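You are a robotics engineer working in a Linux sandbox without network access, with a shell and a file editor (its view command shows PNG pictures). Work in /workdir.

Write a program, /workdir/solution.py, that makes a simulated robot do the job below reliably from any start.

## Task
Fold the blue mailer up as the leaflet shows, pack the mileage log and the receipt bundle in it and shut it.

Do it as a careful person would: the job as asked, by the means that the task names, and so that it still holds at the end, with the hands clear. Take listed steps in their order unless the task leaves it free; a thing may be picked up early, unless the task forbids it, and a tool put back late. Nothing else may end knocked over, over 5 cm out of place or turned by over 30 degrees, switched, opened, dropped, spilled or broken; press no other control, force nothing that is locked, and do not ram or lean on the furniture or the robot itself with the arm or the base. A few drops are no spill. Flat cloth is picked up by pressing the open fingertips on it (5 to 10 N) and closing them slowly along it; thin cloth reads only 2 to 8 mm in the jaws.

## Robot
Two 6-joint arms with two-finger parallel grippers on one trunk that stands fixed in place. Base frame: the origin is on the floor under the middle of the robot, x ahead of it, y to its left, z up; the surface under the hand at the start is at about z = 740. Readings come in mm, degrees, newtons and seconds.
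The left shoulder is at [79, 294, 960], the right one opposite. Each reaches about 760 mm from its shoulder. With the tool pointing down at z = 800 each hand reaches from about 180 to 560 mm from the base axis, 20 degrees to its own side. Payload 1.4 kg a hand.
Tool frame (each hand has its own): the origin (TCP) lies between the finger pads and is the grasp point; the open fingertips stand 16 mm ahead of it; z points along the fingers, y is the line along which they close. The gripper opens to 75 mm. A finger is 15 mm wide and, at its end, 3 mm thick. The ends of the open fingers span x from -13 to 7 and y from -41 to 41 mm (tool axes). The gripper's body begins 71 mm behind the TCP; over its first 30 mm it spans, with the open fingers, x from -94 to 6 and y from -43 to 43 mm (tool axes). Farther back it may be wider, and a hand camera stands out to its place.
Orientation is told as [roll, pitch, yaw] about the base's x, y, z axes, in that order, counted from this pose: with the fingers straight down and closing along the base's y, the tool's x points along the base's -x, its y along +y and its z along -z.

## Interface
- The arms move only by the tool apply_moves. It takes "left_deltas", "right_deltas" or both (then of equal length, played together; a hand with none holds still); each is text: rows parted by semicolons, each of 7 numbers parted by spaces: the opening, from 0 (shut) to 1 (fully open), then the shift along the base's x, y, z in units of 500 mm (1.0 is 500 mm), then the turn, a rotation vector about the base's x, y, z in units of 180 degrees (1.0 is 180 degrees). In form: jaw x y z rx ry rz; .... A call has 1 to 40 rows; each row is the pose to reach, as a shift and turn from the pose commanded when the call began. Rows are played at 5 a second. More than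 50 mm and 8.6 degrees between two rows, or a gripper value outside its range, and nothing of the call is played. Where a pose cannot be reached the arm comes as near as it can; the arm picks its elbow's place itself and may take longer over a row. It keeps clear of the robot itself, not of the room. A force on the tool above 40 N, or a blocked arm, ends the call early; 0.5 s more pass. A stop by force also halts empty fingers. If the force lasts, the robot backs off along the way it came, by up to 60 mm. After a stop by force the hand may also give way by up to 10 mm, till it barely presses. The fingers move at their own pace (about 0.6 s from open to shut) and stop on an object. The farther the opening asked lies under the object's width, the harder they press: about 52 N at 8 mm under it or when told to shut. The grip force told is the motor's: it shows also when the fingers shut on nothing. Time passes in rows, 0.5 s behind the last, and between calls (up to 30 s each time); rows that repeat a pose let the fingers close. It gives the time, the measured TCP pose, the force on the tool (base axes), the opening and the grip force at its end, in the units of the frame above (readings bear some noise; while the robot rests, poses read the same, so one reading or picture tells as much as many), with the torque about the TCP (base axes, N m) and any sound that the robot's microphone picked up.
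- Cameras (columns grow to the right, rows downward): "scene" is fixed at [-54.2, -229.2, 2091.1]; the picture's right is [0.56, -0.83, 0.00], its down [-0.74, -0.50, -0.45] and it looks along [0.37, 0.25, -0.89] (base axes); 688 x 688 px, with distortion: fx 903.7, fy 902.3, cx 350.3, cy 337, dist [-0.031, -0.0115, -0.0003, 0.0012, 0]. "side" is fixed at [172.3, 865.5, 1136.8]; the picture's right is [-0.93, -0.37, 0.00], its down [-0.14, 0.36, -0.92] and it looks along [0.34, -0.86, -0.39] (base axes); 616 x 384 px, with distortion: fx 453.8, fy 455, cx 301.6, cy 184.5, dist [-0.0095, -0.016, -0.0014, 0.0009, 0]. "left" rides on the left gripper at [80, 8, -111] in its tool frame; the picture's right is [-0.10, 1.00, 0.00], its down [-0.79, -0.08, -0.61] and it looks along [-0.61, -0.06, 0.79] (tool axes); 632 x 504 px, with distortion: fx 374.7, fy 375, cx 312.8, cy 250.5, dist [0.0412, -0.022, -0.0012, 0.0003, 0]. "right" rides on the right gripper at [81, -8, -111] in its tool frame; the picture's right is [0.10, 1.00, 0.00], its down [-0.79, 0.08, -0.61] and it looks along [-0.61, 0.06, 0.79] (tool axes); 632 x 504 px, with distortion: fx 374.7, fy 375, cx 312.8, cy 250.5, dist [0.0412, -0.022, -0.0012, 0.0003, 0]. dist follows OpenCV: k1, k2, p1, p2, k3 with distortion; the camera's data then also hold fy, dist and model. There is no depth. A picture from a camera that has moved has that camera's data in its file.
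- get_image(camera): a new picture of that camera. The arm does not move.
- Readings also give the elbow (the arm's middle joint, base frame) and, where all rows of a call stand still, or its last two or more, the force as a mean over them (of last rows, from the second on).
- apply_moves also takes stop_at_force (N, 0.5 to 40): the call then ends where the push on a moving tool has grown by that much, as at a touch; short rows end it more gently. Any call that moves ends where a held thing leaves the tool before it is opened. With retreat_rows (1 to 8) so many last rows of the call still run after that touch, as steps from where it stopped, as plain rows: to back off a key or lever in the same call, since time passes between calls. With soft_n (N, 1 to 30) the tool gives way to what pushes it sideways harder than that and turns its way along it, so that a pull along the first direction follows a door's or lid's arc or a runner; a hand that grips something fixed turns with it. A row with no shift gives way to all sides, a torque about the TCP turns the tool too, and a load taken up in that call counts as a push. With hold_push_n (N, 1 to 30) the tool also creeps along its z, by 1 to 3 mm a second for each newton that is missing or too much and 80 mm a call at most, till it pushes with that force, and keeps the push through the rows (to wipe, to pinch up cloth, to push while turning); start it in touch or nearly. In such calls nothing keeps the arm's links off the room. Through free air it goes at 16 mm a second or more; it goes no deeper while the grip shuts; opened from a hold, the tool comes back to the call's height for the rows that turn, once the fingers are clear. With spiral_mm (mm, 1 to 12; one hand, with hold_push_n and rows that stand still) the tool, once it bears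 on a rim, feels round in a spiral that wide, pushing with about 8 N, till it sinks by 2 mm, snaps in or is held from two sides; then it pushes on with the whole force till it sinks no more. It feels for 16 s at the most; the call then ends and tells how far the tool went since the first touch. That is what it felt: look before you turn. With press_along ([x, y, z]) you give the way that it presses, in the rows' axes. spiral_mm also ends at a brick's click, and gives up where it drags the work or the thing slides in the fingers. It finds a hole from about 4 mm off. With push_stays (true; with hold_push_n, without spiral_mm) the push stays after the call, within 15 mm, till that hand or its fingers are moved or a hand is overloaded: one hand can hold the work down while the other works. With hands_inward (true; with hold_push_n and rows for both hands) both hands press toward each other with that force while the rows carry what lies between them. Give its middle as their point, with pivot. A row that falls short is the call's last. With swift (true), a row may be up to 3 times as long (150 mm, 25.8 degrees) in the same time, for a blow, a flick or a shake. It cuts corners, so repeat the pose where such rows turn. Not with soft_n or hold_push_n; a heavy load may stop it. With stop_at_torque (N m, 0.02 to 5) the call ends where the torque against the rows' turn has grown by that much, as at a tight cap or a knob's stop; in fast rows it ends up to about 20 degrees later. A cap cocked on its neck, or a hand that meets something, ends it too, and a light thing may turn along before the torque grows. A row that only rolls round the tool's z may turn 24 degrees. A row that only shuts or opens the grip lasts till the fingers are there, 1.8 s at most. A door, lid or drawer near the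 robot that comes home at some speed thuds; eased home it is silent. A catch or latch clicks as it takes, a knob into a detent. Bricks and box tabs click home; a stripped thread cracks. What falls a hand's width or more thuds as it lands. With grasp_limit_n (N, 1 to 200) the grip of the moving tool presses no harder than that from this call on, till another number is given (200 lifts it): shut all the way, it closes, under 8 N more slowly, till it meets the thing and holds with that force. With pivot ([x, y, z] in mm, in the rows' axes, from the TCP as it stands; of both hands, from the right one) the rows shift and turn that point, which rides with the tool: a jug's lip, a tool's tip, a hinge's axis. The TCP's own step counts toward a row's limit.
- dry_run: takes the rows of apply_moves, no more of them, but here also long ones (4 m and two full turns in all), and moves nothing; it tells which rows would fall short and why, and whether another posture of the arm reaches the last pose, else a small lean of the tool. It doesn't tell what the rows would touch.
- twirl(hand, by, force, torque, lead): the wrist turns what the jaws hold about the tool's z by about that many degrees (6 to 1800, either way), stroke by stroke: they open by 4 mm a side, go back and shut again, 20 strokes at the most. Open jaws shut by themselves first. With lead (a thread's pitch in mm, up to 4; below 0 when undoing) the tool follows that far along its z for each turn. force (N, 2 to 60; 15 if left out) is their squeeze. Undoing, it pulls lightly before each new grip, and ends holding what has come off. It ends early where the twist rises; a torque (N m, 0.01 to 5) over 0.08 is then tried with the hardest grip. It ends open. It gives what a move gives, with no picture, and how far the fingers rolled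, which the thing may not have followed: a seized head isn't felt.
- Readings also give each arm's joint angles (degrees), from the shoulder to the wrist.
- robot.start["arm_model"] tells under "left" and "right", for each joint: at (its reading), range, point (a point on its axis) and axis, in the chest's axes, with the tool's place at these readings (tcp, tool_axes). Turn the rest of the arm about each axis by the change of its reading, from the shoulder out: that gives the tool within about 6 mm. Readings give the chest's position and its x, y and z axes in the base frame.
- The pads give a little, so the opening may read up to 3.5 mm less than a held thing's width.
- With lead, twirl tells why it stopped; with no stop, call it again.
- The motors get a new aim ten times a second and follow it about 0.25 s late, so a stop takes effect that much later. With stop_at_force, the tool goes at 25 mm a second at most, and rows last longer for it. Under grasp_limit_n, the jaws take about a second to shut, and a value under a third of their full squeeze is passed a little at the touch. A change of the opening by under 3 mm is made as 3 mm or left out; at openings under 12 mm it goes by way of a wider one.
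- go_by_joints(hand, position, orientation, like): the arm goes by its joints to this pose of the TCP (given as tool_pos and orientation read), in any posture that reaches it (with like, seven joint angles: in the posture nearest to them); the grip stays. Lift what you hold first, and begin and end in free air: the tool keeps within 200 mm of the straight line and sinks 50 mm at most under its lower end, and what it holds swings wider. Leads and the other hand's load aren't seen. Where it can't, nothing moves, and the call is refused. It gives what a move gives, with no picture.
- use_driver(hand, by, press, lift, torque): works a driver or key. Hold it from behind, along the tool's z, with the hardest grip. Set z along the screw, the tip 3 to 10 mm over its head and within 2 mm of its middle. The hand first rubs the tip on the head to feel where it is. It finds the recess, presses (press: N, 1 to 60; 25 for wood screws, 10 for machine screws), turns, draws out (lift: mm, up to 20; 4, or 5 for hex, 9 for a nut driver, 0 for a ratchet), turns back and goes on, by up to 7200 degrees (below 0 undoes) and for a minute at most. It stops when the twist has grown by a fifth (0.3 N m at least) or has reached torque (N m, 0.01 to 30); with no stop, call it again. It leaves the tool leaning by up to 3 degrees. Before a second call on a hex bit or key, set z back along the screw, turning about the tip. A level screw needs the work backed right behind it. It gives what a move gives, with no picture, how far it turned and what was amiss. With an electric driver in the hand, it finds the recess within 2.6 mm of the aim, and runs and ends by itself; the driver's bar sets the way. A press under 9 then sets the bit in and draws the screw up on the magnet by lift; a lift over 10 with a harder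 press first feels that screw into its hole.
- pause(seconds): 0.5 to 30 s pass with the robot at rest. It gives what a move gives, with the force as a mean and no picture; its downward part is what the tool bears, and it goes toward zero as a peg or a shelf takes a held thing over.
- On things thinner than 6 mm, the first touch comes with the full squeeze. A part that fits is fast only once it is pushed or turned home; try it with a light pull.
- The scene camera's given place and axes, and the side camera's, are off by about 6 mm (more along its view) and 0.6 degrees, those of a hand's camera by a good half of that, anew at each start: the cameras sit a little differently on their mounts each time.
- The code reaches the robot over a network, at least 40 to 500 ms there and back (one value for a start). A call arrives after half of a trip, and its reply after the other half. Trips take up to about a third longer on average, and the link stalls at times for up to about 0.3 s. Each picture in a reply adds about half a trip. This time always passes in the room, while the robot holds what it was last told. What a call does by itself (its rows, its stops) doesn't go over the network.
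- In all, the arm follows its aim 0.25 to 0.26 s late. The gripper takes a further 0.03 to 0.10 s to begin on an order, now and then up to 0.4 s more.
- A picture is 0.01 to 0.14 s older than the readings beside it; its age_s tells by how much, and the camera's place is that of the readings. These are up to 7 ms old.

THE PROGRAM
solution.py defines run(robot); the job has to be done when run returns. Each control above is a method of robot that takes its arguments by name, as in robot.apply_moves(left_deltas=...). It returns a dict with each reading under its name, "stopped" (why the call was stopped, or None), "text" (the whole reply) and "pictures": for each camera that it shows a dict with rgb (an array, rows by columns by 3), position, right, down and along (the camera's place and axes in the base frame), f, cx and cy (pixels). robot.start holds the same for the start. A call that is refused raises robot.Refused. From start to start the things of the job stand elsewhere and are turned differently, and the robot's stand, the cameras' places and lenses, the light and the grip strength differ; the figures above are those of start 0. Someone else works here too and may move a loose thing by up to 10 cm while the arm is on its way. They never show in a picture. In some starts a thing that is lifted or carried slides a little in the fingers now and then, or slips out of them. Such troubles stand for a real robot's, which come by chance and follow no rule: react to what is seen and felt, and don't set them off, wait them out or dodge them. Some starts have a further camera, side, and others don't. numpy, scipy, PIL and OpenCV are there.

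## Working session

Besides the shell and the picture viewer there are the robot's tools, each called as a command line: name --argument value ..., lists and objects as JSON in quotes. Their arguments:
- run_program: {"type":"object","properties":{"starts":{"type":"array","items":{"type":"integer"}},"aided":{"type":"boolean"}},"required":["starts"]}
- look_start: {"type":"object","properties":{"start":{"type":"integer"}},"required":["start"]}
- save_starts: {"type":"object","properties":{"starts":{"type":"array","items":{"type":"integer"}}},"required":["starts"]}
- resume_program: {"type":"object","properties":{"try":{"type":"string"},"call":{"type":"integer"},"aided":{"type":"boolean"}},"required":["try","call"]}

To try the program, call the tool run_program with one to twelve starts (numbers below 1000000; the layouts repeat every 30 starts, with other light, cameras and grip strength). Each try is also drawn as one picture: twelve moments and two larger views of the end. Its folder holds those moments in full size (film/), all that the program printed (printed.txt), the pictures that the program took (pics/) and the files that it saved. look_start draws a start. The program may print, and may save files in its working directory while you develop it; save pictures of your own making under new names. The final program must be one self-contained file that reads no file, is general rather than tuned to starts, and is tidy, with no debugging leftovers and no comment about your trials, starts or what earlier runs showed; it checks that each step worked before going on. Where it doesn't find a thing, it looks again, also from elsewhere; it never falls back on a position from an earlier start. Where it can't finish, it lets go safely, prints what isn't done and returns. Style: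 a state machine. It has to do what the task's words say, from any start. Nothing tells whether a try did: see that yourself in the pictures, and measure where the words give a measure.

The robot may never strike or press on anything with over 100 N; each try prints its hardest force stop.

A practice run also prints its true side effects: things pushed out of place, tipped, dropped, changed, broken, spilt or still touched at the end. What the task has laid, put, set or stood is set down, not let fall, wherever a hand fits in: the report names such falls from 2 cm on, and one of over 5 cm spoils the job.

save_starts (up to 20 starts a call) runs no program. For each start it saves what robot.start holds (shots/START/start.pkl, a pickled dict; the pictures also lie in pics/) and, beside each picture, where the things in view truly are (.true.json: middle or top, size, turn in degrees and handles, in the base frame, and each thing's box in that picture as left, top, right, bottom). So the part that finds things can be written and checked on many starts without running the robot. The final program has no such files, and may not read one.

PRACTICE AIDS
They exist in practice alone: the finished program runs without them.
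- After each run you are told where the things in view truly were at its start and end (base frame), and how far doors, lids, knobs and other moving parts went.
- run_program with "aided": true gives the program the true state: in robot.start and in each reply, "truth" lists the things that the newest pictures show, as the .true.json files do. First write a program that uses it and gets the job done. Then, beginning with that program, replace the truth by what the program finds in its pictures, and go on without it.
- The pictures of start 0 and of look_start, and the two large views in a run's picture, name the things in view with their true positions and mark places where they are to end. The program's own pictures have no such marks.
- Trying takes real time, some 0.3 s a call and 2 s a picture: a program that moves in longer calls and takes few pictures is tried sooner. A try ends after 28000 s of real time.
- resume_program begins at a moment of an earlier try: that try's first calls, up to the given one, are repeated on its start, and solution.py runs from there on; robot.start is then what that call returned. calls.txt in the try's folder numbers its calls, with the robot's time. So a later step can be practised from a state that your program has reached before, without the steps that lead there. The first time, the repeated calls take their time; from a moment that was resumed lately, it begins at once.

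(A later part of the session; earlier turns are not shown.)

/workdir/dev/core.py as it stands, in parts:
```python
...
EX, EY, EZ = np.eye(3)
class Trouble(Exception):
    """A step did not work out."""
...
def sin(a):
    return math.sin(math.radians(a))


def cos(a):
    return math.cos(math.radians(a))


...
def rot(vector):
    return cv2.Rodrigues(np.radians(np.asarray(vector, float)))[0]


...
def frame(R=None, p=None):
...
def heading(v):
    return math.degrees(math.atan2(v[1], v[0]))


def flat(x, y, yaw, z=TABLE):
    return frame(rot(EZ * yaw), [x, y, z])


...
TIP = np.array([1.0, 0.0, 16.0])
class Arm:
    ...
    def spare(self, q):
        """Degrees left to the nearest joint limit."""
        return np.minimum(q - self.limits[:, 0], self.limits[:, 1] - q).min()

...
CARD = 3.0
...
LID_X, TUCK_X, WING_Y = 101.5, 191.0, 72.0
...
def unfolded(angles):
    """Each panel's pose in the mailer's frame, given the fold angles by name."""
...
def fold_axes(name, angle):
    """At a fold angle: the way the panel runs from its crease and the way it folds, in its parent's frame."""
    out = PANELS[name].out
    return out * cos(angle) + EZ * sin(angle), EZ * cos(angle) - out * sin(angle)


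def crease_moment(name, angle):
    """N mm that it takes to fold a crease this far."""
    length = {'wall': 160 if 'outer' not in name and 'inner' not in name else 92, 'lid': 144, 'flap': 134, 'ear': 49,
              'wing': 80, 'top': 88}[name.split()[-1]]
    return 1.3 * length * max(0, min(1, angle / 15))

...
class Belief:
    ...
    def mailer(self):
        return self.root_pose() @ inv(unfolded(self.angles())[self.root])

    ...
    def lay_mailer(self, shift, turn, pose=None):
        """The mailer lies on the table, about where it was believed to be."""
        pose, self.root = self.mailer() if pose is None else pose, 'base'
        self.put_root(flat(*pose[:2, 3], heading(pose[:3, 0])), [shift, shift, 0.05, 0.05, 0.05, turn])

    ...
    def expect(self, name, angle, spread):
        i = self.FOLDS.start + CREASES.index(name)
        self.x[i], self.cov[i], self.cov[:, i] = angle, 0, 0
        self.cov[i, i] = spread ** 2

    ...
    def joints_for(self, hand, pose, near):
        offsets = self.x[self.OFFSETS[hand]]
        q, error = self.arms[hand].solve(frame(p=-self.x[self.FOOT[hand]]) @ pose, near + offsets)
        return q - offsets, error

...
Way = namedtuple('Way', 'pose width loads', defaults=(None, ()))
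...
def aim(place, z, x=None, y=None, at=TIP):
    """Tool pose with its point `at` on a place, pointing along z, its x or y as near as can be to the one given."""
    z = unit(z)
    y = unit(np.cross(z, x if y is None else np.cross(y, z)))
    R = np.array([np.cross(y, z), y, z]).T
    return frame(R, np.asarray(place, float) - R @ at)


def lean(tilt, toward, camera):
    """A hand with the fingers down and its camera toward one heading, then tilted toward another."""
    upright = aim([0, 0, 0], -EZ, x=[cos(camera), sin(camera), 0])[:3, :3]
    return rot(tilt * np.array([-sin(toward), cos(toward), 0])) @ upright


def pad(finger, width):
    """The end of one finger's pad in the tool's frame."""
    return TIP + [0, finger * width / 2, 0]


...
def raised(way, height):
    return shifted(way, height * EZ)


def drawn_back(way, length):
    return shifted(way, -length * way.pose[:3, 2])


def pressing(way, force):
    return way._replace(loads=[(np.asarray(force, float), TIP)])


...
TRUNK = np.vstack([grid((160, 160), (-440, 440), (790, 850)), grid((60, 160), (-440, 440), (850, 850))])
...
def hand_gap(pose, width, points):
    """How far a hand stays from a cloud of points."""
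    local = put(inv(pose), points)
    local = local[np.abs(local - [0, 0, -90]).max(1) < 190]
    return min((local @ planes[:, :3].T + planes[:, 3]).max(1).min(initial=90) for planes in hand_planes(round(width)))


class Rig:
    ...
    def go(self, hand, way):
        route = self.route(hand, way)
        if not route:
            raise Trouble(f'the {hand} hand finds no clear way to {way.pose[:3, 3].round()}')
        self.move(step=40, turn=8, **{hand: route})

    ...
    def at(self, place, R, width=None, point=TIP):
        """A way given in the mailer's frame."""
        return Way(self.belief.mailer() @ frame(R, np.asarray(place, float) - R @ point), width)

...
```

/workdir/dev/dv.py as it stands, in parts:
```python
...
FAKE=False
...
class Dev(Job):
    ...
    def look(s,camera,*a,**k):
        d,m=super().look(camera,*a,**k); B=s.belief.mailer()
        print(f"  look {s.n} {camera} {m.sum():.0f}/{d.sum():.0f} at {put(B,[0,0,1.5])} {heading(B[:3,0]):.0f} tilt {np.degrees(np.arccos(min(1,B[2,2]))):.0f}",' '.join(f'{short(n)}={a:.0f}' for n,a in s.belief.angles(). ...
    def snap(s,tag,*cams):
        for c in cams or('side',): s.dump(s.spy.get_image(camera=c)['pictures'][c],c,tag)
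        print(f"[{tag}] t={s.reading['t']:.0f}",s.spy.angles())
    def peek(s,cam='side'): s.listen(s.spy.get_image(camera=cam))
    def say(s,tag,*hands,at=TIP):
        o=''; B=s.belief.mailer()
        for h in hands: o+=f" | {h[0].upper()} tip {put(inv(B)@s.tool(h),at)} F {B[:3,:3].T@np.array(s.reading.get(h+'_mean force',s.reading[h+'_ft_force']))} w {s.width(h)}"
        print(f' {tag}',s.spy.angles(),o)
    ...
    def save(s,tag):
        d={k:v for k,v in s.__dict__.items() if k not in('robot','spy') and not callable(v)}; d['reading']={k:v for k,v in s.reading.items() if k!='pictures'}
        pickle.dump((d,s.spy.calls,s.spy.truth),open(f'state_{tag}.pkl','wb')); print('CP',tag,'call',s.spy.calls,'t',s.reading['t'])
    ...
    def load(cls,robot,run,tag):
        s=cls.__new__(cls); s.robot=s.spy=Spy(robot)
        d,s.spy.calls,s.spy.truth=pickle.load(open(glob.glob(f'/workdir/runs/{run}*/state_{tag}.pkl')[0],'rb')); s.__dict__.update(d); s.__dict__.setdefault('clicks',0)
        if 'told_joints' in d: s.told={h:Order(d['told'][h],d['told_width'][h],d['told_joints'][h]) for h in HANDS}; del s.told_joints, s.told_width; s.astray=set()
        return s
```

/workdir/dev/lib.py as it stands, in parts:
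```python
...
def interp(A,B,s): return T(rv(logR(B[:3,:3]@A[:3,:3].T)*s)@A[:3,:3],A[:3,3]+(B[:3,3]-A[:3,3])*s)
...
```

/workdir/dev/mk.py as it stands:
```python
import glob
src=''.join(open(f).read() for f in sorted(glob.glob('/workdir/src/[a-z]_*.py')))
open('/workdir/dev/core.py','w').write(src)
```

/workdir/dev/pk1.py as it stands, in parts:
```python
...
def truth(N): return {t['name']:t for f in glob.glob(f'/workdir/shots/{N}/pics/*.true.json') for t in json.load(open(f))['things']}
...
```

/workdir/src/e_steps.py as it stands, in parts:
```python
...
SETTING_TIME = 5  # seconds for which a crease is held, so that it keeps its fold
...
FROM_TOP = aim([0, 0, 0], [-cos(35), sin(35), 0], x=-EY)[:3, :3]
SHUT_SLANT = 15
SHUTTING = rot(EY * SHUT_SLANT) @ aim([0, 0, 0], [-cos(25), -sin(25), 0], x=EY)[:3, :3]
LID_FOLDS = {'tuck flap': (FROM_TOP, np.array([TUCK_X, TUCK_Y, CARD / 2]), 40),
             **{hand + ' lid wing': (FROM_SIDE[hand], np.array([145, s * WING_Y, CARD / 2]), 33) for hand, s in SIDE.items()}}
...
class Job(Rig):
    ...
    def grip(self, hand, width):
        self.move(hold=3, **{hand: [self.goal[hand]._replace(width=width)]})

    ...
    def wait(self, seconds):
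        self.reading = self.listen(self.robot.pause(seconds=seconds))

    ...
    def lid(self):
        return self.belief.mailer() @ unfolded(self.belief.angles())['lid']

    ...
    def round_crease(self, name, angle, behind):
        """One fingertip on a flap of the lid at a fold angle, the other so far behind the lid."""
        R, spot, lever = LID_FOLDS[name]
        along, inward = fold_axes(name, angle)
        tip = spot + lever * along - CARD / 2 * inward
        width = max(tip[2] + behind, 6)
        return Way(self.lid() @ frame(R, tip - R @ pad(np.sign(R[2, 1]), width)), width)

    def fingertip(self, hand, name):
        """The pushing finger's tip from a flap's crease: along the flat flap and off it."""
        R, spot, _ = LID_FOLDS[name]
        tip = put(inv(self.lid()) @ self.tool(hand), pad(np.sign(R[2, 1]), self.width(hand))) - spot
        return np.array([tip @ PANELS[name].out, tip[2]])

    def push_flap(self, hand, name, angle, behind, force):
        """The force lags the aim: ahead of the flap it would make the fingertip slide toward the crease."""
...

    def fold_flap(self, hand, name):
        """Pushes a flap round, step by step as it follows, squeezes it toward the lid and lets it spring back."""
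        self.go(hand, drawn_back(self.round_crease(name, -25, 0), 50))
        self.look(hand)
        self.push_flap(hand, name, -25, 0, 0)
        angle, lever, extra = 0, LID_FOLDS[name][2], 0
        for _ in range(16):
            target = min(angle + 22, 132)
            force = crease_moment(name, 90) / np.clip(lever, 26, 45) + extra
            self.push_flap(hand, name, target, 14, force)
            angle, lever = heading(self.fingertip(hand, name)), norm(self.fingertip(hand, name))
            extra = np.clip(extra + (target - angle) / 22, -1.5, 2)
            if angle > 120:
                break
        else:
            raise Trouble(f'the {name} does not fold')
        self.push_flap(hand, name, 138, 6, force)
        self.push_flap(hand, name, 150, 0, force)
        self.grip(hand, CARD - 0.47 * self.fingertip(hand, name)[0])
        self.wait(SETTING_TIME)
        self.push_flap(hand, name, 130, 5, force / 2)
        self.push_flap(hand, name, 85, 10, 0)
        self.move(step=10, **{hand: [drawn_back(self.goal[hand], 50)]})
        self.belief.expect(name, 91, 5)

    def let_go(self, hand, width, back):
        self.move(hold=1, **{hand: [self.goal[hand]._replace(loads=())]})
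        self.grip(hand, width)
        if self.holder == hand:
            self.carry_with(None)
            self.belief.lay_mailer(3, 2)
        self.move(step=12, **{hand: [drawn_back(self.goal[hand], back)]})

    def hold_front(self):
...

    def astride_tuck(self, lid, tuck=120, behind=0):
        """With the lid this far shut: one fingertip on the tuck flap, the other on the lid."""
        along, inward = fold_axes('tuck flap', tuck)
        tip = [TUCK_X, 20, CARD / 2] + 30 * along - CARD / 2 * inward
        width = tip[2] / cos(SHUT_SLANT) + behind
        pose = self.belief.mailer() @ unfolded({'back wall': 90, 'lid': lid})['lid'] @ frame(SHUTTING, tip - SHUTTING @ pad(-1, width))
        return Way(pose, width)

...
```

```bash
cd /workdir; python3 - <<'E'
import re
p='src/e_steps.py'; s=open(p).read()
a=s.index("    def fold_flap(self, hand, name):"); b=s.index("    def let_go(self")
s=s[:a]+'''    def push_round(self, hand, name, most):
        """Pushes a flap round, step by step as it follows. Returns the force that this takes."""
        self.go(hand, drawn_back(self.round_crease(name, -25, 0), 50))
        self.look(hand)
        self.push_flap(hand, name, -25, 0, 0)
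        angle, lever, extra = 0, LID_FOLDS[name][2], 0
        for _ in range(16):
            target = min(angle + 22, most + 12)
            force = crease_moment(name, 90) / np.clip(lever, 26, 45) + extra
            self.push_flap(hand, name, target, 14, force)
            angle, lever = heading(self.fingertip(hand, name)), norm(self.fingertip(hand, name))
            extra = np.clip(extra + (target - angle) / 22, -1.5, 2)
            if angle > most:
                return force
        raise Trouble(f'the {name} does not fold')

    def fold_wing(self, hand):
        """A wing has to stay square to the lid: it is squeezed toward the lid and springs back."""
        name = hand + ' lid wing'
        force = self.push_round(hand, name, 120)
        self.push_flap(hand, name, 138, 6, force)
        self.push_flap(hand, name, 150, 0, force)
        self.grip(hand, CARD - 0.47 * self.fingertip(hand, name)[0])
        self.wait(SETTING_TIME)
        self.push_flap(hand, name, 130, 5, force / 2)
        self.push_flap(hand, name, 85, 10, 0)
        self.move(step=10, **{hand: [drawn_back(self.goal[hand], 50)]})
        self.belief.expect(name, 91, 5)

    def fold_tuck(self):
        """The tuck flap is folded no farther than need be: its spring is what keeps the lid shut."""
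        self.push_round('right', 'tuck flap', 82)
        self.wait(SETTING_TIME)
        self.push_flap('right', 'tuck flap', 45, 14, 0)
        self.move(step=10, right=[drawn_back(self.goal['right'], 50)])
        self.belief.expect('tuck flap', 62, 10)

'''+s[b:]
a=s.index("    def astride_tuck(self"); 
s=s[:a]+'''    def astride_tuck(self, lid, tuck=110, behind=0, gap=0):
        """With the lid this far shut: one fingertip on the tuck flap, the other on the lid."""
        along, inward = fold_axes('tuck flap', tuck)
        tip = [TUCK_X, 20, CARD / 2] + 36 * along - (CARD / 2 + gap) * inward
        width = tip[2] / cos(SHUT_SLANT) + behind
        pose = self.belief.mailer() @ unfolded({'back wall': 90, 'lid': lid})['lid'] @ frame(SHUTTING, tip - SHUTTING @ pad(-1, width))
        return Way(pose, width)

    def on_lid(self, lid, tilt, width, force, along=66):
        """The rear fingertip on the lid."""
        R = rot(EY * (lid - tilt - SHUT_SLANT)) @ SHUTTING
        pose = unfolded({'back wall': 90, 'lid': lid})['lid'] @ frame(R, [LID_X + along, 20, 0] - R @ pad(1, width))
        return pressing(Way(self.belief.mailer() @ pose, width), -force * EZ)

    def watch_lid(self, lid, tuck):
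        self.belief.lay_mailer(4, 2)
        self.belief.expect('lid', lid, 6)
        self.belief.expect('tuck flap', tuck, 8)
        self.look('right')

    def shut_lid(self):
        self.go('right', self.at([-60, -150, 75], lean(25, -105, -105), 60))
        self.watch_lid(0, self.belief.angle('tuck flap'))
        start = self.belief.angle('tuck flap')
        self.go('left', raised(self.astride_tuck(0, start, 14), 35))
        self.look('left')
        self.move(step=8, hold=1, left=[self.astride_tuck(0, start, 14, 4), pressing(self.astride_tuck(0, 90, 8), -3 * EZ),
                                       pressing(self.astride_tuck(0, 100, 2), -3.5 * EZ)])
        for lids in ((10, 20), (30, 40)):
            self.move(step=6, turn=4, hold=1, left=[pressing(self.astride_tuck(lid, 100), -3.5 * EZ) for lid in lids])
            self.watch_lid(lids[-1], 105)
        for lids in ((50,), (57,), (66,)):
            self.move(step=6, turn=4, hold=1, left=[pressing(self.astride_tuck(lid), -3.5 * EZ) for lid in lids])
            self.watch_lid(lids[-1], 115)
        self.move(step=6, turn=4, hold=1, left=[self.on_lid(67, 30, 44, 4), self.on_lid(69, 8, 56, 4)])
        self.move(step=5, turn=4, hold=2, left=[self.on_lid(80, 3, 56, 6), self.on_lid(90, 0, 56, 10)])
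        self.wait(2 * SETTING_TIME)
        way = self.on_lid(90, 0, 56, 0)
        self.move(step=2, left=[way, raised(way, 16)])
        self.move(left=[raised(way, 60)])
'''
s=s.replace("SHUT_SLANT = 15","SHUT_SLANT = 22")
open(p,'w').write(s)
E
cat > dev/exp.py <<'E'
from dv import *
def run(robot):
    g=Dev.load(robot,'080','rwing'); b=g.belief
    def st(t,*h,c='side'): g.snap(t,c); g.say(t,*h)
    pf=g.push_flap
    def push(h,n,a,bh,e): pf(h,n,a,bh,e); r=g.fingertip(h,n); g.peek('side' if h=='right' else 'scene'); g.say(f'{a:.0f} f{e:.1f} -> {heading(r):.0f} r{norm(r):.0f}',h)
    g.push_flap=push
    g.move(left=[pressing(g.goal['left'],-3*EZ)])
    g.fold_tuck(); st('tuck','right'); g.save('tuck')
    del g.push_flap
    g.let_go('left',30,70); g.hold_front(); st('held','right'); g.save('held')
    g.fold_wing('left'); g.let_go('right',30,70); st('lwing'); g.save('lwing')
    if not FAKE and g.spy.truth['left lid wing']['now']<80: return
    mv=g.move
    def move(**k): mv(**k); 'left' in k and st('shut','left')
    g.move=move; g.shut_lid(); del g.move; g.save('shut')
    g.wait(10); st('end')
E
cd dev; python3 mk.py; python3 fake.py 27 2>&1 | tail -30 | cut -c1-200; cat fake.py
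```

```text
-25 f0.0 -> -27 r40 t=604  L [47.1 52.1 93.3] q[ -6  39 112  36  43  80]: l=-3f llw=-3f  R [ 71.4 -12.  181.1] q[ 41  55  38  65  64 -41]:  gap 56
22 f4.4 -> 20 r40 t=606  L [47.1 52.1 93.3] q[ -6  39 111  35  42  84]: l=-3f llw=-3f  R [ 51.1 -12.  183.6] q[ 43  48  50  64  61 -38]:  gap 53
42 f4.4 -> 40 r40 t=607  L [47.1 52.1 93.3] q[ -6  39 112  34  42  84]: l=-3f llw=-3f  R [ 45.  -12.  176.9] q[ 44  47  55  61  62 -38]:  gap 52
62 f4.5 -> 60 r40 t=608  L [47.1 52.1 93.3] q[ -6  39 112  35  42  83]: l=-3f llw=-3f  R [ 40.3 -12.  166.4] q[ 44  46  60  57  63 -38]:  gap 50
82 f4.6 -> 79 r40 t=610  L [47.1 52.1 93.3] q[ -6  39 112  35  43  82]: l=-3f llw=-3f  R [ 37.6 -12.  153.6] q[ 44  46  64  52  65 -38]:  gap 44
94 f4.7 -> 92 r40 t=611  L [47.1 52.1 93.3] q[ -6  39 112  36  43  81]: l=-3f llw=-3f  R [ 37.1 -12.  144.9] q[ 43  46  66  50  66 -39]:  gap 43
45 f0.0 -> 43 r40 t=2  L [47.1 52.1 93.3] q[ -6  39 112  36  43  80]: l=-3f llw=-3f  R [ 44.1 -12.  175.4] q[ 43  46  55  56  64 -39]:  gap 52
tuck t=4  L [47.1 52.1 93.3] q[ -6  39 112  36  43  80]: l=-3f llw=-3f  R [ 45.  -40.7 216.4] q[ 40  41  53  63  63 -42]:  gap 79
tuck t=4  L [47.1 52.1 93.3] q[ -6  39 112  36  43  80]: l=-3f llw=-3f  R [ 45.  -40.7 216.4] q[ 40  41  53  63  63 -42]:  gap 79
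held t=17  L [ 47.4 107.3 136.1] q[-14  36 103  58  42  67]:   R [-46.5 -42.   11. ] q[ 54  52  85  37  81 -33]: fw=-2f rlw=5b gap 41
held t=17  L [ 47.4 107.3 136.1] q[-14  36 103  58  42  67]:   R [-46.5 -42.   11. ] q[ 54  52  85  37  81 -33]: fw=-2f rlw=5b gap 41
lwing t=45  L [ 38.5 115.8 131. ] q[-16  36 105  58  43  65]:   R [-46.5 -60.1  78.6] q[ 52  40  84  46  81 -34]:  gap 60
lwing t=45  L [ 38.5 115.8 131. ] q[-16  36 105  58  43  65]:   R [-46.5 -60.1  78.6] q[ 52  40  84  46  81 -34]:  gap 60
Traceback (most recent call last):
  File "/workdir/dev/fake.py", line 50, in <module>
    import exp; exp.FAKE=True; t=time.time(); exp.run(Fake()); print('cpu',round(time.time()-t,1))
                                              ~~~~~~~^^^^^^^^
  File "/workdir/dev/exp.py", line 16, in run
    g.move=move; g.shut_lid(); del g.move; g.save('shut')
                 ~~~~~~~~~~^^
  File "/workdir/dev/core.py", line 1381, in shut_lid
    self.go('left', raised(self.astride_tuck(0, start, 14), 35))
    ~~~~~~~^^^^^^^^^^^^^^^^^^^^^^^^^^^^^^^^^^^^^^^^^^^^^^^^^^^^^
  File "/workdir/dev/core.py", line 829, in go
    raise Trouble(f'the {hand} hand finds no clear way to {way.pose[:3, 3].round()}')
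core.Trouble: the left hand finds no clear way to [405. 144. 944.]
"""kinematic dry run of exp.run: python3 fake.py [start]"""
import dv,os,sys,core,numpy as np,pickle,time
from core import *
import clear
N=int(sys.argv[1]) if len(sys.argv)>1 else 27
class Fake:
    class Refused(Exception): pass
    def pause(s,**k): return s.start
    go_by_joints=pause
    start=pickle.load(open(f'/workdir/shots/{N}/start.pkl','rb'))
import json
TR={t['name']:t for f in __import__('glob').glob(f'/workdir/shots/{N}/pics/*.true.json') for t in json.load(open(f))['things']}
import inspect
def STEP(): return [f.function for f in inspect.stack(0) if f.filename.endswith('core.py')][-1]
def play(s,rows):
    for h in rows[0]:
        prev=s.told[h].pose; part=[r[h] for r in rows]
        for pose,w,q in part:
            d=apart(prev,pose); prev=pose
            if d[0]>49 or d[1]>8.5: print('BIG ROW',d)
            if clear.margin(h,q)<2: print('LIMIT',STEP(),h)
            if hand_gap(pose,w,TRUNK)<20: print('TRUNK',STEP(),h)
            X=put(pose,hand_points(round(w)))
            if h==s.holder:
                C=put(pose@s.held@inv(unfolded(s.belief.angles())[s.belief.root]),card_points(s.belief.angles())); X=np.vstack([X,C])
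                if clear.beamgap(C)<14: print('CARD-BEAM',STEP(),round(clear.beamgap(C)))
            X=X[X[:,1]>-40]
            if len(X) and len(s.room):
                d=(s.room[:,0].min()+.65*(X[:,2]-TABLE)-X[:,0]).min()*.84
                if d<5: print('LEAFLET',STEP(),h,round(d/5)*5)
        if os.environ.get('VERB') and STEP() in os.environ['VERB'].split(','):
            for pose,w,q in part[::2]+part[-1:]: print('    ',STEP(),h[0],q.round().astype(int),clear.show('',inv(s.belief.mailer())@s.belief.tool(h,q),w,s.belief.angles(),8))
        s.told[h]=part[-1]
    if s.holder: s.belief.put_root(s.tool(s.holder)@s.held)
    s.reading['t']+=len(part)*.2+.8; return len(rows),None
def rep(s,tag,*a,**k):
    B=inv(s.belief.mailer()); o=f'{tag} t={s.reading["t"]:.0f}'
    for h in HANDS:
        w=s.goal[h]
        if norm((B@w.pose)[:3,3])<260: o+=f"  {h[0].upper()} {put(B@w.pose,TIP)} q{s.told[h].joints.round().astype(int)}"+clear.show('',B@w.pose,w.width,s.belief.angles(),5)
    print(o,'gap %.0f'%clear.handgap(*s.told['left'][:2],*s.told['right'][:2]))
D=dv.Dev; D.play=play; D.snap=D.say=rep; D.peek=D.save=D.trust=lambda *a,**k:None; D.picture=lambda *a,**k:None
D.look=lambda *a,**k:(np.ones(len(NAMES))*20,np.ones(len(NAMES))*20)
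D.tool=lambda s,h:s.goal[h].pose if hasattr(s,'goal') else s.read_pose(h); D.joints=lambda s,h:s.told[h].joints if hasattr(s,'told') else Rig.joints(s,h)
D.width=lambda s,h:max(2.,s.told[h].width) if hasattr(s,'told') else 75
D.tip_on_mailer=lambda s,h,point=TIP:put(inv(s.belief.mailer())@s.tool(h),point)-[0,0,3*(abs(put(inv(s.belief.mailer())@s.tool(h),TIP)[1])>74)]
Belief.see_mailer=lambda *a,**k:(np.ones(len(NAMES)),np.ones(len(NAMES))); Belief.see_fingertips=lambda *a:None; Belief.camera=lambda *a:None
m=TR['blue mailer']; core.find_blank=lambda *a:(flat(*m['centre'][:2],m['yaw']+90),1)
dv.FAKE=True
import exp; exp.FAKE=True; t=time.time(); exp.run(Fake()); print('cpu',round(time.time()-t,1))
```

```bash
cd /workdir/dev; cat > ld4.py <<'E'
from dv import *
import core,clear
class F:
    class Refused(Exception): pass
    start=pickle.load(open('/workdir/shots/27/start.pkl','rb'))
g=Dev.load(F(),'081','lwing')
base=core.aim([0, 0, 0], [-cos(25), -sin(25), 0], x=EY)[:3, :3]
for x in (345,362,380):
  g.belief.lay_mailer(1,1,flat(x,118,0))
  for sl,side in ((15,25),(22,25),(22,35),(15,35),(28,35),(15,45),(22,45)):
    core.SHUT_SLANT=sl; core.SHUTTING=rot(EY*sl)@core.aim([0, 0, 0], [-cos(side), -sin(side), 0], x=EY)[:3, :3]
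    o=''
    q=g.told['left'].joints
    for w in [raised(g.astride_tuck(0,62,14),35),g.astride_tuck(0,62,14),g.astride_tuck(0,100),g.astride_tuck(30,100),g.astride_tuck(57),g.astride_tuck(66)]:
        q,e=g.belief.joints_for('left',w.pose,q); o+=f' | {e:.0f} sp{g.arms["left"].spare(q):.0f} tr{hand_gap(w.pose,w.width,TRUNK):.0f} e{q[2]:.0f}'
    print(x,sl,side,o)
E
python3 ld4.py
```

```text
345 15 25  | 0 sp10 tr90 e78 | 0 sp17 tr90 e85 | 0 sp23 tr90 e91 | 0 sp39 tr90 e136 | 0 sp8 tr45 e167 | 0 sp1 tr23 e174
345 22 25  | 2 sp2 tr90 e69 | 0 sp9 tr90 e76 | 0 sp14 tr90 e83 | 0 sp46 tr90 e129 | 0 sp14 tr57 e161 | 0 sp5 tr34 e170
345 22 35  | 0 sp6 tr90 e76 | 0 sp13 tr90 e82 | 0 sp19 tr90 e88 | 0 sp42 tr90 e133 | 0 sp9 tr57 e166 | 0 sp1 tr34 e174
345 15 35  | 0 sp14 tr90 e84 | 0 sp22 tr90 e90 | 0 sp27 tr90 e96 | 0 sp35 tr90 e140 | 0 sp3 tr44 e172 | 34 sp0 tr22 e175
345 28 35  | 18 sp2 tr90 e69 | 0 sp6 tr90 e75 | 0 sp11 tr90 e81 | 0 sp48 tr90 e127 | 0 sp15 tr65 e160 | 0 sp5 tr45 e170
345 15 45  | 0 sp18 tr90 e90 | 0 sp26 tr90 e96 | 0 sp31 tr90 e101 | 0 sp31 tr90 e144 | 0 sp1 tr45 e174 | 36 sp-2 tr21 e175
345 22 45  | 0 sp10 tr90 e83 | 0 sp17 tr90 e88 | 0 sp23 tr90 e94 | 0 sp38 tr90 e137 | 0 sp6 tr56 e169 | 15 sp0 tr35 e175
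362 15 25  | 0 sp7 tr90 e72 | 0 sp15 tr90 e79 | 0 sp21 tr90 e86 | 0 sp43 tr90 e132 | 0 sp11 tr54 e164 | 0 sp3 tr28 e172
362 22 25  | 21 sp2 tr90 e61 | 0 sp6 tr90 e69 | 0 sp12 tr90 e76 | 0 sp50 tr90 e125 | 0 sp17 tr67 e158 | 0 sp8 tr44 e167
362 22 35  | 0 sp3 tr90 e69 | 0 sp10 tr90 e76 | 0 sp16 tr90 e82 | 0 sp45 tr90 e130 | 0 sp12 tr65 e163 | 0 sp4 tr43 e171
362 15 35  | 0 sp12 tr90 e78 | 0 sp19 tr90 e85 | 0 sp25 tr90 e91 | 0 sp38 tr90 e137 | 0 sp6 tr54 e169 | 7 sp0 tr30 e175
362 28 35  | 39 sp2 tr90 e60 | 0 sp2 tr90 e68 | 0 sp8 tr90 e74 | 0 sp50 tr90 e123 | 0 sp18 tr77 e157 | 0 sp9 tr53 e166
362 15 45  | 0 sp16 tr90 e84 | 0 sp23 tr90 e90 | 0 sp29 tr90 e96 | 0 sp35 tr90 e140 | 0 sp4 tr54 e171 | 17 sp0 tr29 e175
362 22 45  | 0 sp7 tr90 e76 | 0 sp14 tr90 e82 | 0 sp20 tr90 e88 | 0 sp42 tr90 e133 | 0 sp10 tr67 e165 | 0 sp2 tr45 e173
380 15 25  | 0 sp4 tr90 e64 | 0 sp12 tr90 e72 | 0 sp18 tr90 e79 | 0 sp46 tr90 e129 | 0 sp14 tr64 e161 | 0 sp6 tr38 e169
380 22 25  | 49 sp2 tr90 e51 | 0 sp2 tr90 e61 | 0 sp8 tr90 e69 | 0 sp54 tr90 e121 | 0 sp20 tr76 e155 | 0 sp11 tr53 e164
380 22 35  | 13 sp2 tr90 e61 | 0 sp7 tr90 e68 | 0 sp13 tr90 e75 | 0 sp50 tr90 e125 | 0 sp16 tr77 e159 | 0 sp7 tr53 e168
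380 15 35  | 0 sp9 tr90 e71 | 0 sp17 tr90 e78 | 0 sp23 tr90 e85 | 0 sp42 tr90 e133 | 0 sp10 tr64 e165 | 0 sp3 tr38 e172
380 28 35  | 73 sp2 tr90 e48 | 20 sp2 tr90 e58 | 0 sp4 tr90 e66 | 0 sp49 tr90 e119 | 0 sp22 tr87 e153 | 0 sp12 tr64 e163
380 15 45  | 0 sp13 tr90 e78 | 0 sp21 tr90 e84 | 0 sp26 tr90 e90 | 0 sp39 tr90 e136 | 0 sp8 tr64 e167 | 0 sp2 tr37 e173
380 22 45  | 0 sp4 tr90 e69 | 0 sp11 tr90 e75 | 0 sp17 tr90 e81 | 0 sp46 tr90 e129 | 0 sp14 tr79 e161 | 0 sp6 tr55 e169
```

```bash
cd /workdir; python3 - <<'E'
p='src/e_steps.py'; s=open(p).read()
s=s.replace('''SHUT_SLANT = 22
SHUTTING = rot(EY * SHUT_SLANT) @ aim([0, 0, 0], [-cos(25), -sin(25), 0], x=EY)[:3, :3]
''','''SHUTTING = aim([0, 0, 0], [-cos(25), -sin(25), 0], x=EY)[:3, :3]
''')
s=s.replace('''        width = tip[2] / cos(SHUT_SLANT) + behind
        pose = self.belief.mailer() @ unfolded({'back wall': 90, 'lid': lid})['lid'] @ frame(SHUTTING, tip - SHUTTING @ pad(-1, width))
''','''        slant = np.interp(tuck, [65, 100], [8, 22])
        R, width = rot(EY * slant) @ SHUTTING, tip[2] / cos(slant) + behind
        pose = self.belief.mailer() @ unfolded({'back wall': 90, 'lid': lid})['lid'] @ frame(R, tip - R @ pad(-1, width))
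''')
s=s.replace("rot(EY * (lid - tilt - SHUT_SLANT)) @ SHUTTING","rot(EY * (lid - tilt)) @ SHUTTING")
open(p,'w').write(s)
E
cd dev; python3 mk.py; python3 fake.py 27 2>&1 | grep -A30 lwing | awk 'NR%2' | cut -c1-200
```

```text
lwing t=45  L [ 38.5 115.8 131. ] q[-16  36 105  58  43  65]:   R [-46.5 -60.1  78.6] q[ 52  40  84  46  81 -34]:  gap 60
shut t=55  L [ 38.6  20.  196. ] q[ 20  24  81  71  65 -68]:   R [ -60. -150.   75.] q[ 43  18 121  21  77 -27]:  gap 45
shut t=58  L [ 30.3  20.  133.3] q[ 19  39  77  75  62 -70]: l=-1f tf=-4f  R [ -60. -150.   75.] q[ 43  18 121  21  77 -27]:  gap 46
shut t=61  L [  4.   20.  123.2] q[ 24  15 112  44  68 -64]: tf=-6f  R [ -60. -150.   75.] q[ 43  18 121  21  77 -27]:  gap 35
shut t=64  L [-16.2  20.  104.6] q[ 31  -1 139  16  79 -60]: tf=-5f  R [ -60. -150.   75.] q[ 43  18 121  21  77 -27]:  gap 38
shut t=65  L [-18.7  20.   89.8] q[ 35  -3 151  -2  85 -59]: l=-4f tf=-6f  R [ -60. -150.   75.] q[ 43  18 121  21  77 -27]:  gap 35
shut t=67  L [-22.3  20.   81.6] q[ 38  -3 159 -15  90 -59]: l=-5f tf=-2f  R [ -60. -150.   75.] q[ 43  18 121  21  77 -27]:  gap 38
shut t=68  L [-25.4  20.   70.5] q[ 43   4 167 -38  97 -60]: fw=-0f l=-6f tf=-5f  R [ -60. -150.   75.] q[ 43  18 121  21  77 -27]:  gap 40
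shut t=71  L [-42.3  20.   77.7] q[ 30   4 138  19  74 -58]: l=-3f  R [ -60. -150.   75.] q[ 43  18 121  21  77 -27]:  gap 34
shut t=74  L [-47.5  20.   58. ] q[ 28  13 134  24  71 -59]: l=-5f  R [ -60. -150.   75.] q[ 43  18 121  21  77 -27]:  gap 30
shut t=80  L [-47.5  20.   74. ] q[ 28   9 131  26  69 -60]: l=-4f  R [ -60. -150.   75.] q[ 43  18 121  21  77 -27]:  gap 35
shut t=82  L [-47.5  20.  118. ] q[ 28   3 126  37  69 -60]:   R [ -60. -150.   75.] q[ 43  18 121  21  77 -27]:  gap 21
end t=82  L [-47.5  20.  118. ] q[ 28   3 126  37  69 -60]:   R [ -60. -150.   75.] q[ 43  18 121  21  77 -27]:  gap 21
cpu 0.9
```

```bash
cd /workdir; sed -i 's/self.at(\[-60, -150, 75\], lean(25, -105, -105), 60)/self.at([-65, -175, 70], lean(30, -105, -105), 60)/' src/e_steps.py; cd dev; python3 mk.py; python3 fake.py 27 2>&1 | tail -4 | cut -c1-200
```

```text
shut t=82  L [-47.5  20.  118. ] q[ 28   3 126  37  69 -60]:   R [ -65. -175.   70.] q[ 39  12 131  13  73 -30]:  gap 55
end t=82  L [-47.5  20.  118. ] q[ 28   3 126  37  69 -60]:   R [ -65. -175.   70.] q[ 39  12 131  13  73 -30]:  gap 55
end t=82  L [-47.5  20.  118. ] q[ 28   3 126  37  69 -60]:   R [ -65. -175.   70.] q[ 39  12 131  13  73 -30]:  gap 55
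cpu 1.0
```

resume_program --try "080_start27" --call 261 --aided true

```text
start 27: the program ran to its end; ended at 728 s after 84 calls; force stops 0; side effects: none; picture: runs/083_start27/film.png
truly, at the start (base frame, mm): blue mailer middle [377.0, 93.0, 741.0], turned -98.0 degrees; mileage log middle [536.0, -284.0, 752.0], turned -127.0 degrees; blue mailer inside top [381.0, 93.0, 743.0], turned -98.0 degrees; receipt bundle middle [461.0, -219.0, 752.0], turned -136.0 degrees; blue mailer front wall middle [304.0, 103.0, 741.0], turned to 0.0 degrees (shut 90.0, open 0.0); blue mailer right front ear middle [292.0, 4.0, 741.0], turned to -0.0 degrees (shut 90.0, open 0.0); blue mailer right outer wall middle [362.0, -17.0, 741.0], turned to -0.0 degrees (shut 90.0, open 0.0); blue mailer left front ear middle [319.0, 202.0, 741.0], turned to -0.0 degrees (shut 90.0, open 0.0); blue mailer back wall middle [451.0, 83.0, 741.0], turned to -0.0 degrees (shut 90.0, open 0.0); blue mailer left outer wall middle [392.0, 203.0, 741.0], turned to -0.0 degrees (shut 90.0, open 0.0); blue mailer right wall top middle [358.0, -47.0, 741.0], turned to -0.0 degrees (shut 90.0, open 0.0); blue mailer right back ear middle [436.0, -15.0, 741.0], turned to 0.0 degrees (shut 90.0, open 0.0); blue mailer left wall top middle [396.0, 234.0, 741.0], turned to -0.0 degrees (shut 90.0, open 0.0); blue mailer right inner wall middle [354.0, -77.0, 741.0], turned to -0.0 degrees (shut 90.0, open 0.0); blue mailer left back ear middle [462.0, 183.0, 741.0], turned to 0.0 degrees (shut 90.0, open 0.0); blue mailer left inner wall middle [400.0, 264.0, 741.0], turned to -0.0 degrees (shut 90.0, open 0.0)
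truly, at the end (base frame, mm): blue mailer middle [369.0, 118.0, 741.0], turned -93.0 degrees; mileage log middle [381.0, 124.0, 751.0], turned -92.0 degrees; receipt bundle middle [381.0, 122.0, 767.0], turned -94.0 degrees; blue mailer tuck flap middle [318.0, 120.0, 845.0], turned to 46.5 degrees (shut 90.0, open 0.0); blue mailer lid middle [378.0, 117.0, 823.0], turned to 52.8 degrees (shut 90.0, open 0.0); blue mailer left lid wing middle [370.0, 190.0, 807.0], turned to 90.1 degrees (shut 90.0, open 0.0); blue mailer front wall middle [323.0, 120.0, 769.0], turned to 90.7 degrees (shut 90.0, open 0.0); blue mailer left wall top middle [373.0, 198.0, 797.0], turned to 90.2 degrees (shut 90.0, open 0.0); blue mailer right front ear middle [338.0, 39.0, 767.0], turned to 89.4 degrees (shut 90.0, open 0.0); blue mailer right wall top middle [365.0, 37.0, 796.0], turned to 94.3 degrees (shut 90.0, open 0.0); blue mailer left inner wall middle [373.0, 194.0, 770.0], turned to 89.0 degrees (shut 90.0, open 0.0); blue mailer right lid wing middle [363.0, 45.0, 807.0], turned to 87.9 degrees (shut 90.0, open 0.0); blue mailer left outer wall middle [373.0, 201.0, 769.0], turned to 89.5 degrees (shut 90.0, open 0.0); blue mailer right outer wall middle [364.0, 34.0, 769.0], turned to 89.5 degrees (shut 90.0, open 0.0); blue mailer right inner wall middle [365.0, 41.0, 769.0], turned to 84.9 degrees (shut 90.0, open 0.0); blue mailer back wall middle [415.0, 115.0, 769.0], turned to 91.1 degrees (shut 90.0, open 0.0)
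truly, parts that move: blue mailer front wall turns from 90 (shut) to 0 (open) degrees: 0 at the start, 0 to 91.4 on the way, 90.7 at the end; blue mailer right front ear turns from 90 (shut) to 0 (open) degrees: -0 at the start, -0 to 89.4 on the way, 89.4 at the end; blue mailer right outer wall turns from 90 (shut) to 0 (open) degrees: -0 at the start, -0 to 89.5 on the way, 89.5 at the end; blue mailer left front ear turns from 90 (shut) to 0 (open) degrees: -0 at the start, -0 to 89.4 on the way, 89.4 at the end; blue mailer back wall turns from 90 (shut) to 0 (open) degrees: -0 at the start, -0 to 91.4 on the way, 91.1 at the end; blue mailer left outer wall turns from 90 (shut) to 0 (open) degrees: -0 at the start, -0 to 89.5 on the way, 89.5 at the end; blue mailer right wall top turns from 90 (shut) to 0 (open) degrees: -0 at the start, -0 to 94.4 on the way, 94.3 at the end; blue mailer right back ear turns from 90 (shut) to 0 (open) degrees: 0 at the start, 0 to 89.4 on the way, 89.4 at the end
```

```bash
cd /workdir; export S='s/ (fw|bw|[lr][fb]e|[lr]ow|[lr]wt|[lr]iw)=[0-9]+//g; s/\.0([],])/\1/g'; W=220 ./lg | grep -v '^\['; ls runs/083*/ | grep snap | tr '\n' ' '
```

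```text
/workdir/runs/083_start27
  look 38 right 37/39 at [361.7 118.9 740. ] 0 tilt 0 rlw=91 | TRUE box [364, 118, 741] 0 tilt 0 rlw=88
 -25 f0.0 -> -24 r46 box [364, 118, 741] 0 tilt 0 rlw=88  | R tip [ 72.7 -10.8 187.5] F [-0.7 -0.7  0.5] w 6.8
 22 f4.4 -> 15 r34 box [363, 118, 741] -1 tilt 0 tf=12 llw=1 rlw=88  | R tip [ 55.9 -13.1 178.3] F [ 1.9 -2.3 -0.4] w 28.9
 37 f5.5 -> 23 r35 box [363, 118, 741] -1 tilt 0 tf=17 llw=2 rlw=88  | R tip [ 56.3 -13.9 178.1] F [ 1.4 -3.3 -0.6] w 38.6
 45 f6.0 -> 30 r35 box [363, 118, 742] -1 tilt 0 tf=26 llw=2 rlw=88  | R tip [ 53.9 -13.6 177.3] F [ 6.5 -0.3  3.4] w 42.1
 52 f6.6 -> 45 r36 box [363, 118, 741] -1 tilt 0 tf=45 llw=2 rlw=88  | R tip [ 48.1 -13.8 171.7] F [ 5.7 -0.   3.5] w 45.6
 67 f6.9 -> 68 r36 box [363, 118, 742] -1 tilt 0 tf=74 llw=2 rlw=88  | R tip [ 42.3 -13.9 159.9] F [ 4.9 -0.2  3.6] w 51.6
 90 f6.7 -> 90 r33 box [363, 118, 742] -1 tilt 0 tf=100 llw=2 rlw=88  | R tip [ 43.5 -13.9 146.1] F [ 1.1 -0.9  4.6] w 54.3
 45 f0.0 -> 44 r40 box [363, 117, 741] -1 tilt 0 tf=58 llw=2 rlw=88  | R tip [ 43.5 -11.1 175.3] F [-0.3  0.1 -0.8] w 42.1
 tuck box [363, 117, 741] -1 tilt 0 tf=58 llw=2 rlw=88  | R tip [ 45.2 -38.6 211.7] F [5.8 5.  2.3] w 42.1
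  look 40 right 33/46 at [363.  120.6 741.5] -1 tilt 0 tf=56 rlw=88 | TRUE box [363, 117, 741] 0 tilt 0 tf=58 llw=2 rlw=88
 held box [364, 117, 741] -2 tilt 0 tf=58 llw=2 rlw=88  | R tip [-48.5 -40.3  12.5] F [-1.3 -3.1  7.6] w 2.2
  look 42 left 41/52 at [360.9 118.9 740. ] -1 tilt 0 tf=56 rlw=88 | TRUE box [364, 117, 741] -2 tilt 0 llw=1 rlw=88
 lwing box [364, 116, 741] -2 tilt 0 tf=58 llw=90 rlw=88 
  look 44 right 30/40 at [358.3 120.7 741.5] -1 tilt 0 l=3 tf=56 llw=91 rlw=88 | TRUE box [364, 116, 741] -2 tilt 0 l=-1 tf=53 llw=90 rlw=88
 shut box [364, 116, 741] -2 tilt 0 l=-1 tf=53 llw=90 rlw=88  | L tip [ 37.9  20.7 196.2] F [ 1.5 -0.3  0.1] w 44.3
  look 46 left 50/67 at [361.3 121.2 741.5] -1 tilt 0 tf=45 llw=88 rlw=88 | TRUE box [364, 116, 741] -2 tilt 0 l=-1 tf=53 llw=90 rlw=88
 shut box [364, 116, 741] -2 tilt 0 l=4 tf=96 llw=90 rlw=88  | L tip [ 26.3  19.9 133.7] F [-2.2 -0.8  2.1] w 41.6
 shut box [364, 116, 741] -2 tilt 0 l=21 tf=99 llw=90 rlw=88  | L tip [ -0.8  19.4 121.7] F [1.2 0.  3.4] w 41.6
  look 49 right 43/63 at [361.4 120.5 741.5] -2 tilt 0 l=24 tf=100 llw=88 rlw=88 | TRUE box [364, 116, 741] -2 tilt 0 l=21 tf=99 llw=90 rlw=88
 shut box [364, 116, 741] -2 tilt 0 l=43 tf=101 llw=90 rlw=88  | L tip [-21.6  19.5 101.8] F [ 1.  -0.4  4.8] w 39.4
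  look 51 right 44/62 at [361.7 121.1 741.5] -2 tilt 0 l=46 tf=100 llw=89 rlw=88 | TRUE box [364, 116, 741] -2 tilt 0 l=43 tf=101 llw=90 rlw=88
 shut box [368, 118, 741] -3 tilt 0 l=66 tf=84 llw=90 rlw=88  | L tip [-33.4  22.8  78.8] F [-0.5  0.4  2.9] w 38.9
  look 53 right 26/61 at [360.5 119.2 741.5] -0 tilt 0 l=48 tf=105 llw=89 rlw=88 | TRUE box [368, 118, 741] -3 tilt 0 l=66 tf=84 llw=90 rlw=88
 shut box [369, 118, 741] -3 tilt 0 l=74 tf=77 llw=90 rlw=88  | L tip [-36.2  26.4  68.2] F [-0.7  0.6  2.7] w 38.9
  look 55 right 24/57 at [358.3 118.2 741.5] 2 tilt 0 l=52 tf=110 llw=89 rlw=88 | TRUE box [369, 118, 741] -3 tilt 0 l=74 tf=77 llw=90 rlw=88
 shut box [369, 118, 741] -3 tilt 0 l=80 tf=75 llw=90 rlw=89  | L tip [-35.9  27.9  58.1] F [-0.3  0.3  2.7] w 38.9
  look 57 right 18/52 at [359.2 118.5 741.5] 1 tilt 0 l=66 tf=115 llw=89 rlw=88 | TRUE box [369, 118, 741] -3 tilt 0 l=80 tf=75 llw=90 rlw=89
 shut box [369, 118, 741] -3 tilt 0 l=76 tf=58 llw=90 rlw=88  | L tip [-46.   26.4  72.4] F [ 1.3 -0.2  0.9] w 56.2
 shut box [369, 118, 741] -3 tilt 0 l=86 tf=40 llw=90 rlw=89  | L tip [-48.7  27.1  60.7] F [-3.7  1.1 13.5] w 55.9
 shut box [370, 118, 741] -3 tilt 0 l=79 tf=46 llw=90 rlw=89  | L tip [-45.9  23.8  72.1] F [-1.3  1.1  0.3] w 56.2
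 shut box [369, 118, 741] -3 tilt 0 l=53 tf=46 llw=90 rlw=88  | L tip [-46.3  22.4 113.7] F [-1.4  1.1 -0.3] w 56.2
 end box [369, 118, 741] -3 tilt 0 l=53 tf=46 llw=90 rlw=88 
tuck=283 held=292 lwing=312 shut=343 
snap_038_right.pkl snap_039_side.pkl snap_040_right.pkl snap_041_side.pkl snap_042_left.pkl snap_043_side.pkl snap_044_right.pkl snap_045_side.pkl snap_046_left.pkl snap_047_side.pkl snap_048_side.pkl snap_049_right.pkl snap_050_side.pkl snap_051_right.pkl snap_052_side.pkl snap_053_right.pkl snap_054_side.pkl snap_055_right.pkl snap_056_side.pkl snap_057_right.pkl snap_058_side.pkl snap_059_side.pkl snap_060_side.pkl snap_061_side.pkl snap_062_side.pkl 
```

```bash
cd /workdir; python3 - <<'E'
p='src/e_steps.py'; s=open(p).read()
a=s.index("    def astride_tuck(self"); 
s=s[:a]+'''    def astride_tuck(self, lid, tuck, slant, behind=0, gap=0):
        """With the lid this far shut: one fingertip on the tuck flap, the other on or behind the lid."""
        along, inward = fold_axes('tuck flap', tuck)
        tip = [TUCK_X, 20, CARD / 2] + 36 * along - (CARD / 2 + gap) * inward
        R, width = rot(EY * slant) @ SHUTTING, tip[2] / cos(slant) + behind
        pose = self.belief.mailer() @ unfolded({'back wall': 90, 'lid': lid})['lid']
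        return Way(pose @ frame(R, tip - R @ pad(-1, width)), width, [] if gap else [(pose[:3, :3] @ [-3, 0, 1], TIP)])

    def on_lid(self, lid, tilt, width, force):
        """The rear fingertip on the lid."""
        R = rot(EY * (lid - tilt)) @ SHUTTING
        pose = unfolded({'back wall': 90, 'lid': lid})['lid'] @ frame(R, [LID_X + 56, 20, 0] - R @ pad(1, width))
        return pressing(Way(self.belief.mailer() @ pose, width), -force * EZ)

    def watch_lid(self, lid, tuck):
        self.belief.lay_mailer(4, 2)
        self.belief.expect('lid', lid, 6)
        self.belief.expect('tuck flap', tuck, 8)
        self.look('right')
        return self.belief.angle('tuck flap')

    def shut_lid(self):
        self.go('right', self.at([-65, -175, 70], lean(30, -105, -105), 60))
        start = self.watch_lid(0, self.belief.angle('tuck flap'))
        self.go('left', raised(self.astride_tuck(0, start, 8, 14), 35))
        self.look('left')
        self.move(step=8, hold=1, left=[self.astride_tuck(0, start, 8, 14, 4), self.astride_tuck(3, 85, 18, 10),
                                       self.astride_tuck(12, 102, 32, 4), self.astride_tuck(14, 112, 31)])
        slack, tuck = 0, self.watch_lid(14, 112)
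        for lids in ((14,), (22, 30), (38, 45), (52, 58, 65)):
            slack += np.clip(tuck - 121, -12, 0) / 2.2
            self.move(step=6, turn=4, hold=1, left=[self.astride_tuck(lid, 112, 31, slack) for lid in lids])
            tuck = self.watch_lid(lids[-1], 120)
        self.move(step=6, turn=4, hold=1, left=[self.on_lid(67, 30, 46, 4), self.on_lid(69, 8, 60, 4)])
        self.move(step=5, turn=4, hold=2, left=[self.on_lid(80, 3, 60, 6), self.on_lid(90, 0, 60, 10)])
        self.wait(2 * SETTING_TIME)
        way = self.on_lid(90, 0, 60, 0)
        self.move(step=2, left=[way, raised(way, 16)])
        self.move(left=[raised(way, 60)])
'''
open(p,'w').write(s)
E
cat > dev/exp.py <<'E'
from dv import *
def run(robot):
    g=Dev.load(robot,'083','lwing'); b=g.belief
    def st(t,*h,c='side'): g.snap(t,c); g.say(t,*h)
    mv=g.move
    def move(**k): mv(**k); 'left' in k and st('shut','left')
    g.move=move; g.shut_lid(); del g.move; g.save('shut')
    g.wait(10); st('end')
E
cd dev; python3 mk.py; python3 fake.py 27 2>&1 | awk 'NR%2' | cut -c1-200
```

```text
shut t=677  L [ 39.6  20.  199. ] q[ 20  25  79  73  65 -69]:   R [ -65. -175.   70.] q[ 41  12 132  11  74 -27]:  gap 56
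shut t=681  L [ 14.6  20.  117.4] q[ 20  32  90  64  63 -70]: l=-7f tf=-4f  R [ -65. -175.   70.] q[ 41  12 132  11  74 -27]:  gap 74
shut t=682  L [ 12.7  20.  117.9] q[ 20  32  91  64  63 -70]: l=-3f tf=0f  R [ -65. -175.   70.] q[ 41  12 132  11  74 -27]:  gap 74
shut t=684  L [ -3.2  20.  106.2] q[ 24  15 116  39  69 -66]: l=-3f tf=-7f  R [ -65. -175.   70.] q[ 41  12 132  11  74 -27]:  gap 62
shut t=686  L [-14.6  20.   91.6] q[ 28   3 136  16  76 -63]: l=-3f tf=-7f  R [ -65. -175.   70.] q[ 41  12 132  11  74 -27]:  gap 68
shut t=688  L [-23.1  20.   68.5] q[ 36   0 159 -22  89 -62]: fw=2f l=3f tf=-7f  R [ -65. -175.   70.] q[ 41  12 132  11  74 -27]:  gap 58
shut t=692  L [-35.   20.   73.8] q[ 29   7 137  19  73 -61]: l=-2f  R [ -65. -175.   70.] q[ 41  12 132  11  74 -27]:  gap 54
shut t=694  L [-39.5  20.   58. ] q[ 27  15 132  26  70 -63]: l=-5f  R [ -65. -175.   70.] q[ 41  12 132  11  74 -27]:  gap 59
shut t=6  L [-39.5  20.   74. ] q[ 27  11 129  28  69 -63]: l=-3f  R [ -65. -175.   70.] q[ 41  12 132  11  74 -27]:  gap 62
shut t=7  L [-39.5  20.  118. ] q[ 27   5 124  38  69 -63]:   R [ -65. -175.   70.] q[ 41  12 132  11  74 -27]:  gap 56
end t=7  L [-39.5  20.  118. ] q[ 27   5 124  38  69 -63]:   R [ -65. -175.   70.] q[ 41  12 132  11  74 -27]:  gap 56
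cpu 0.4
```

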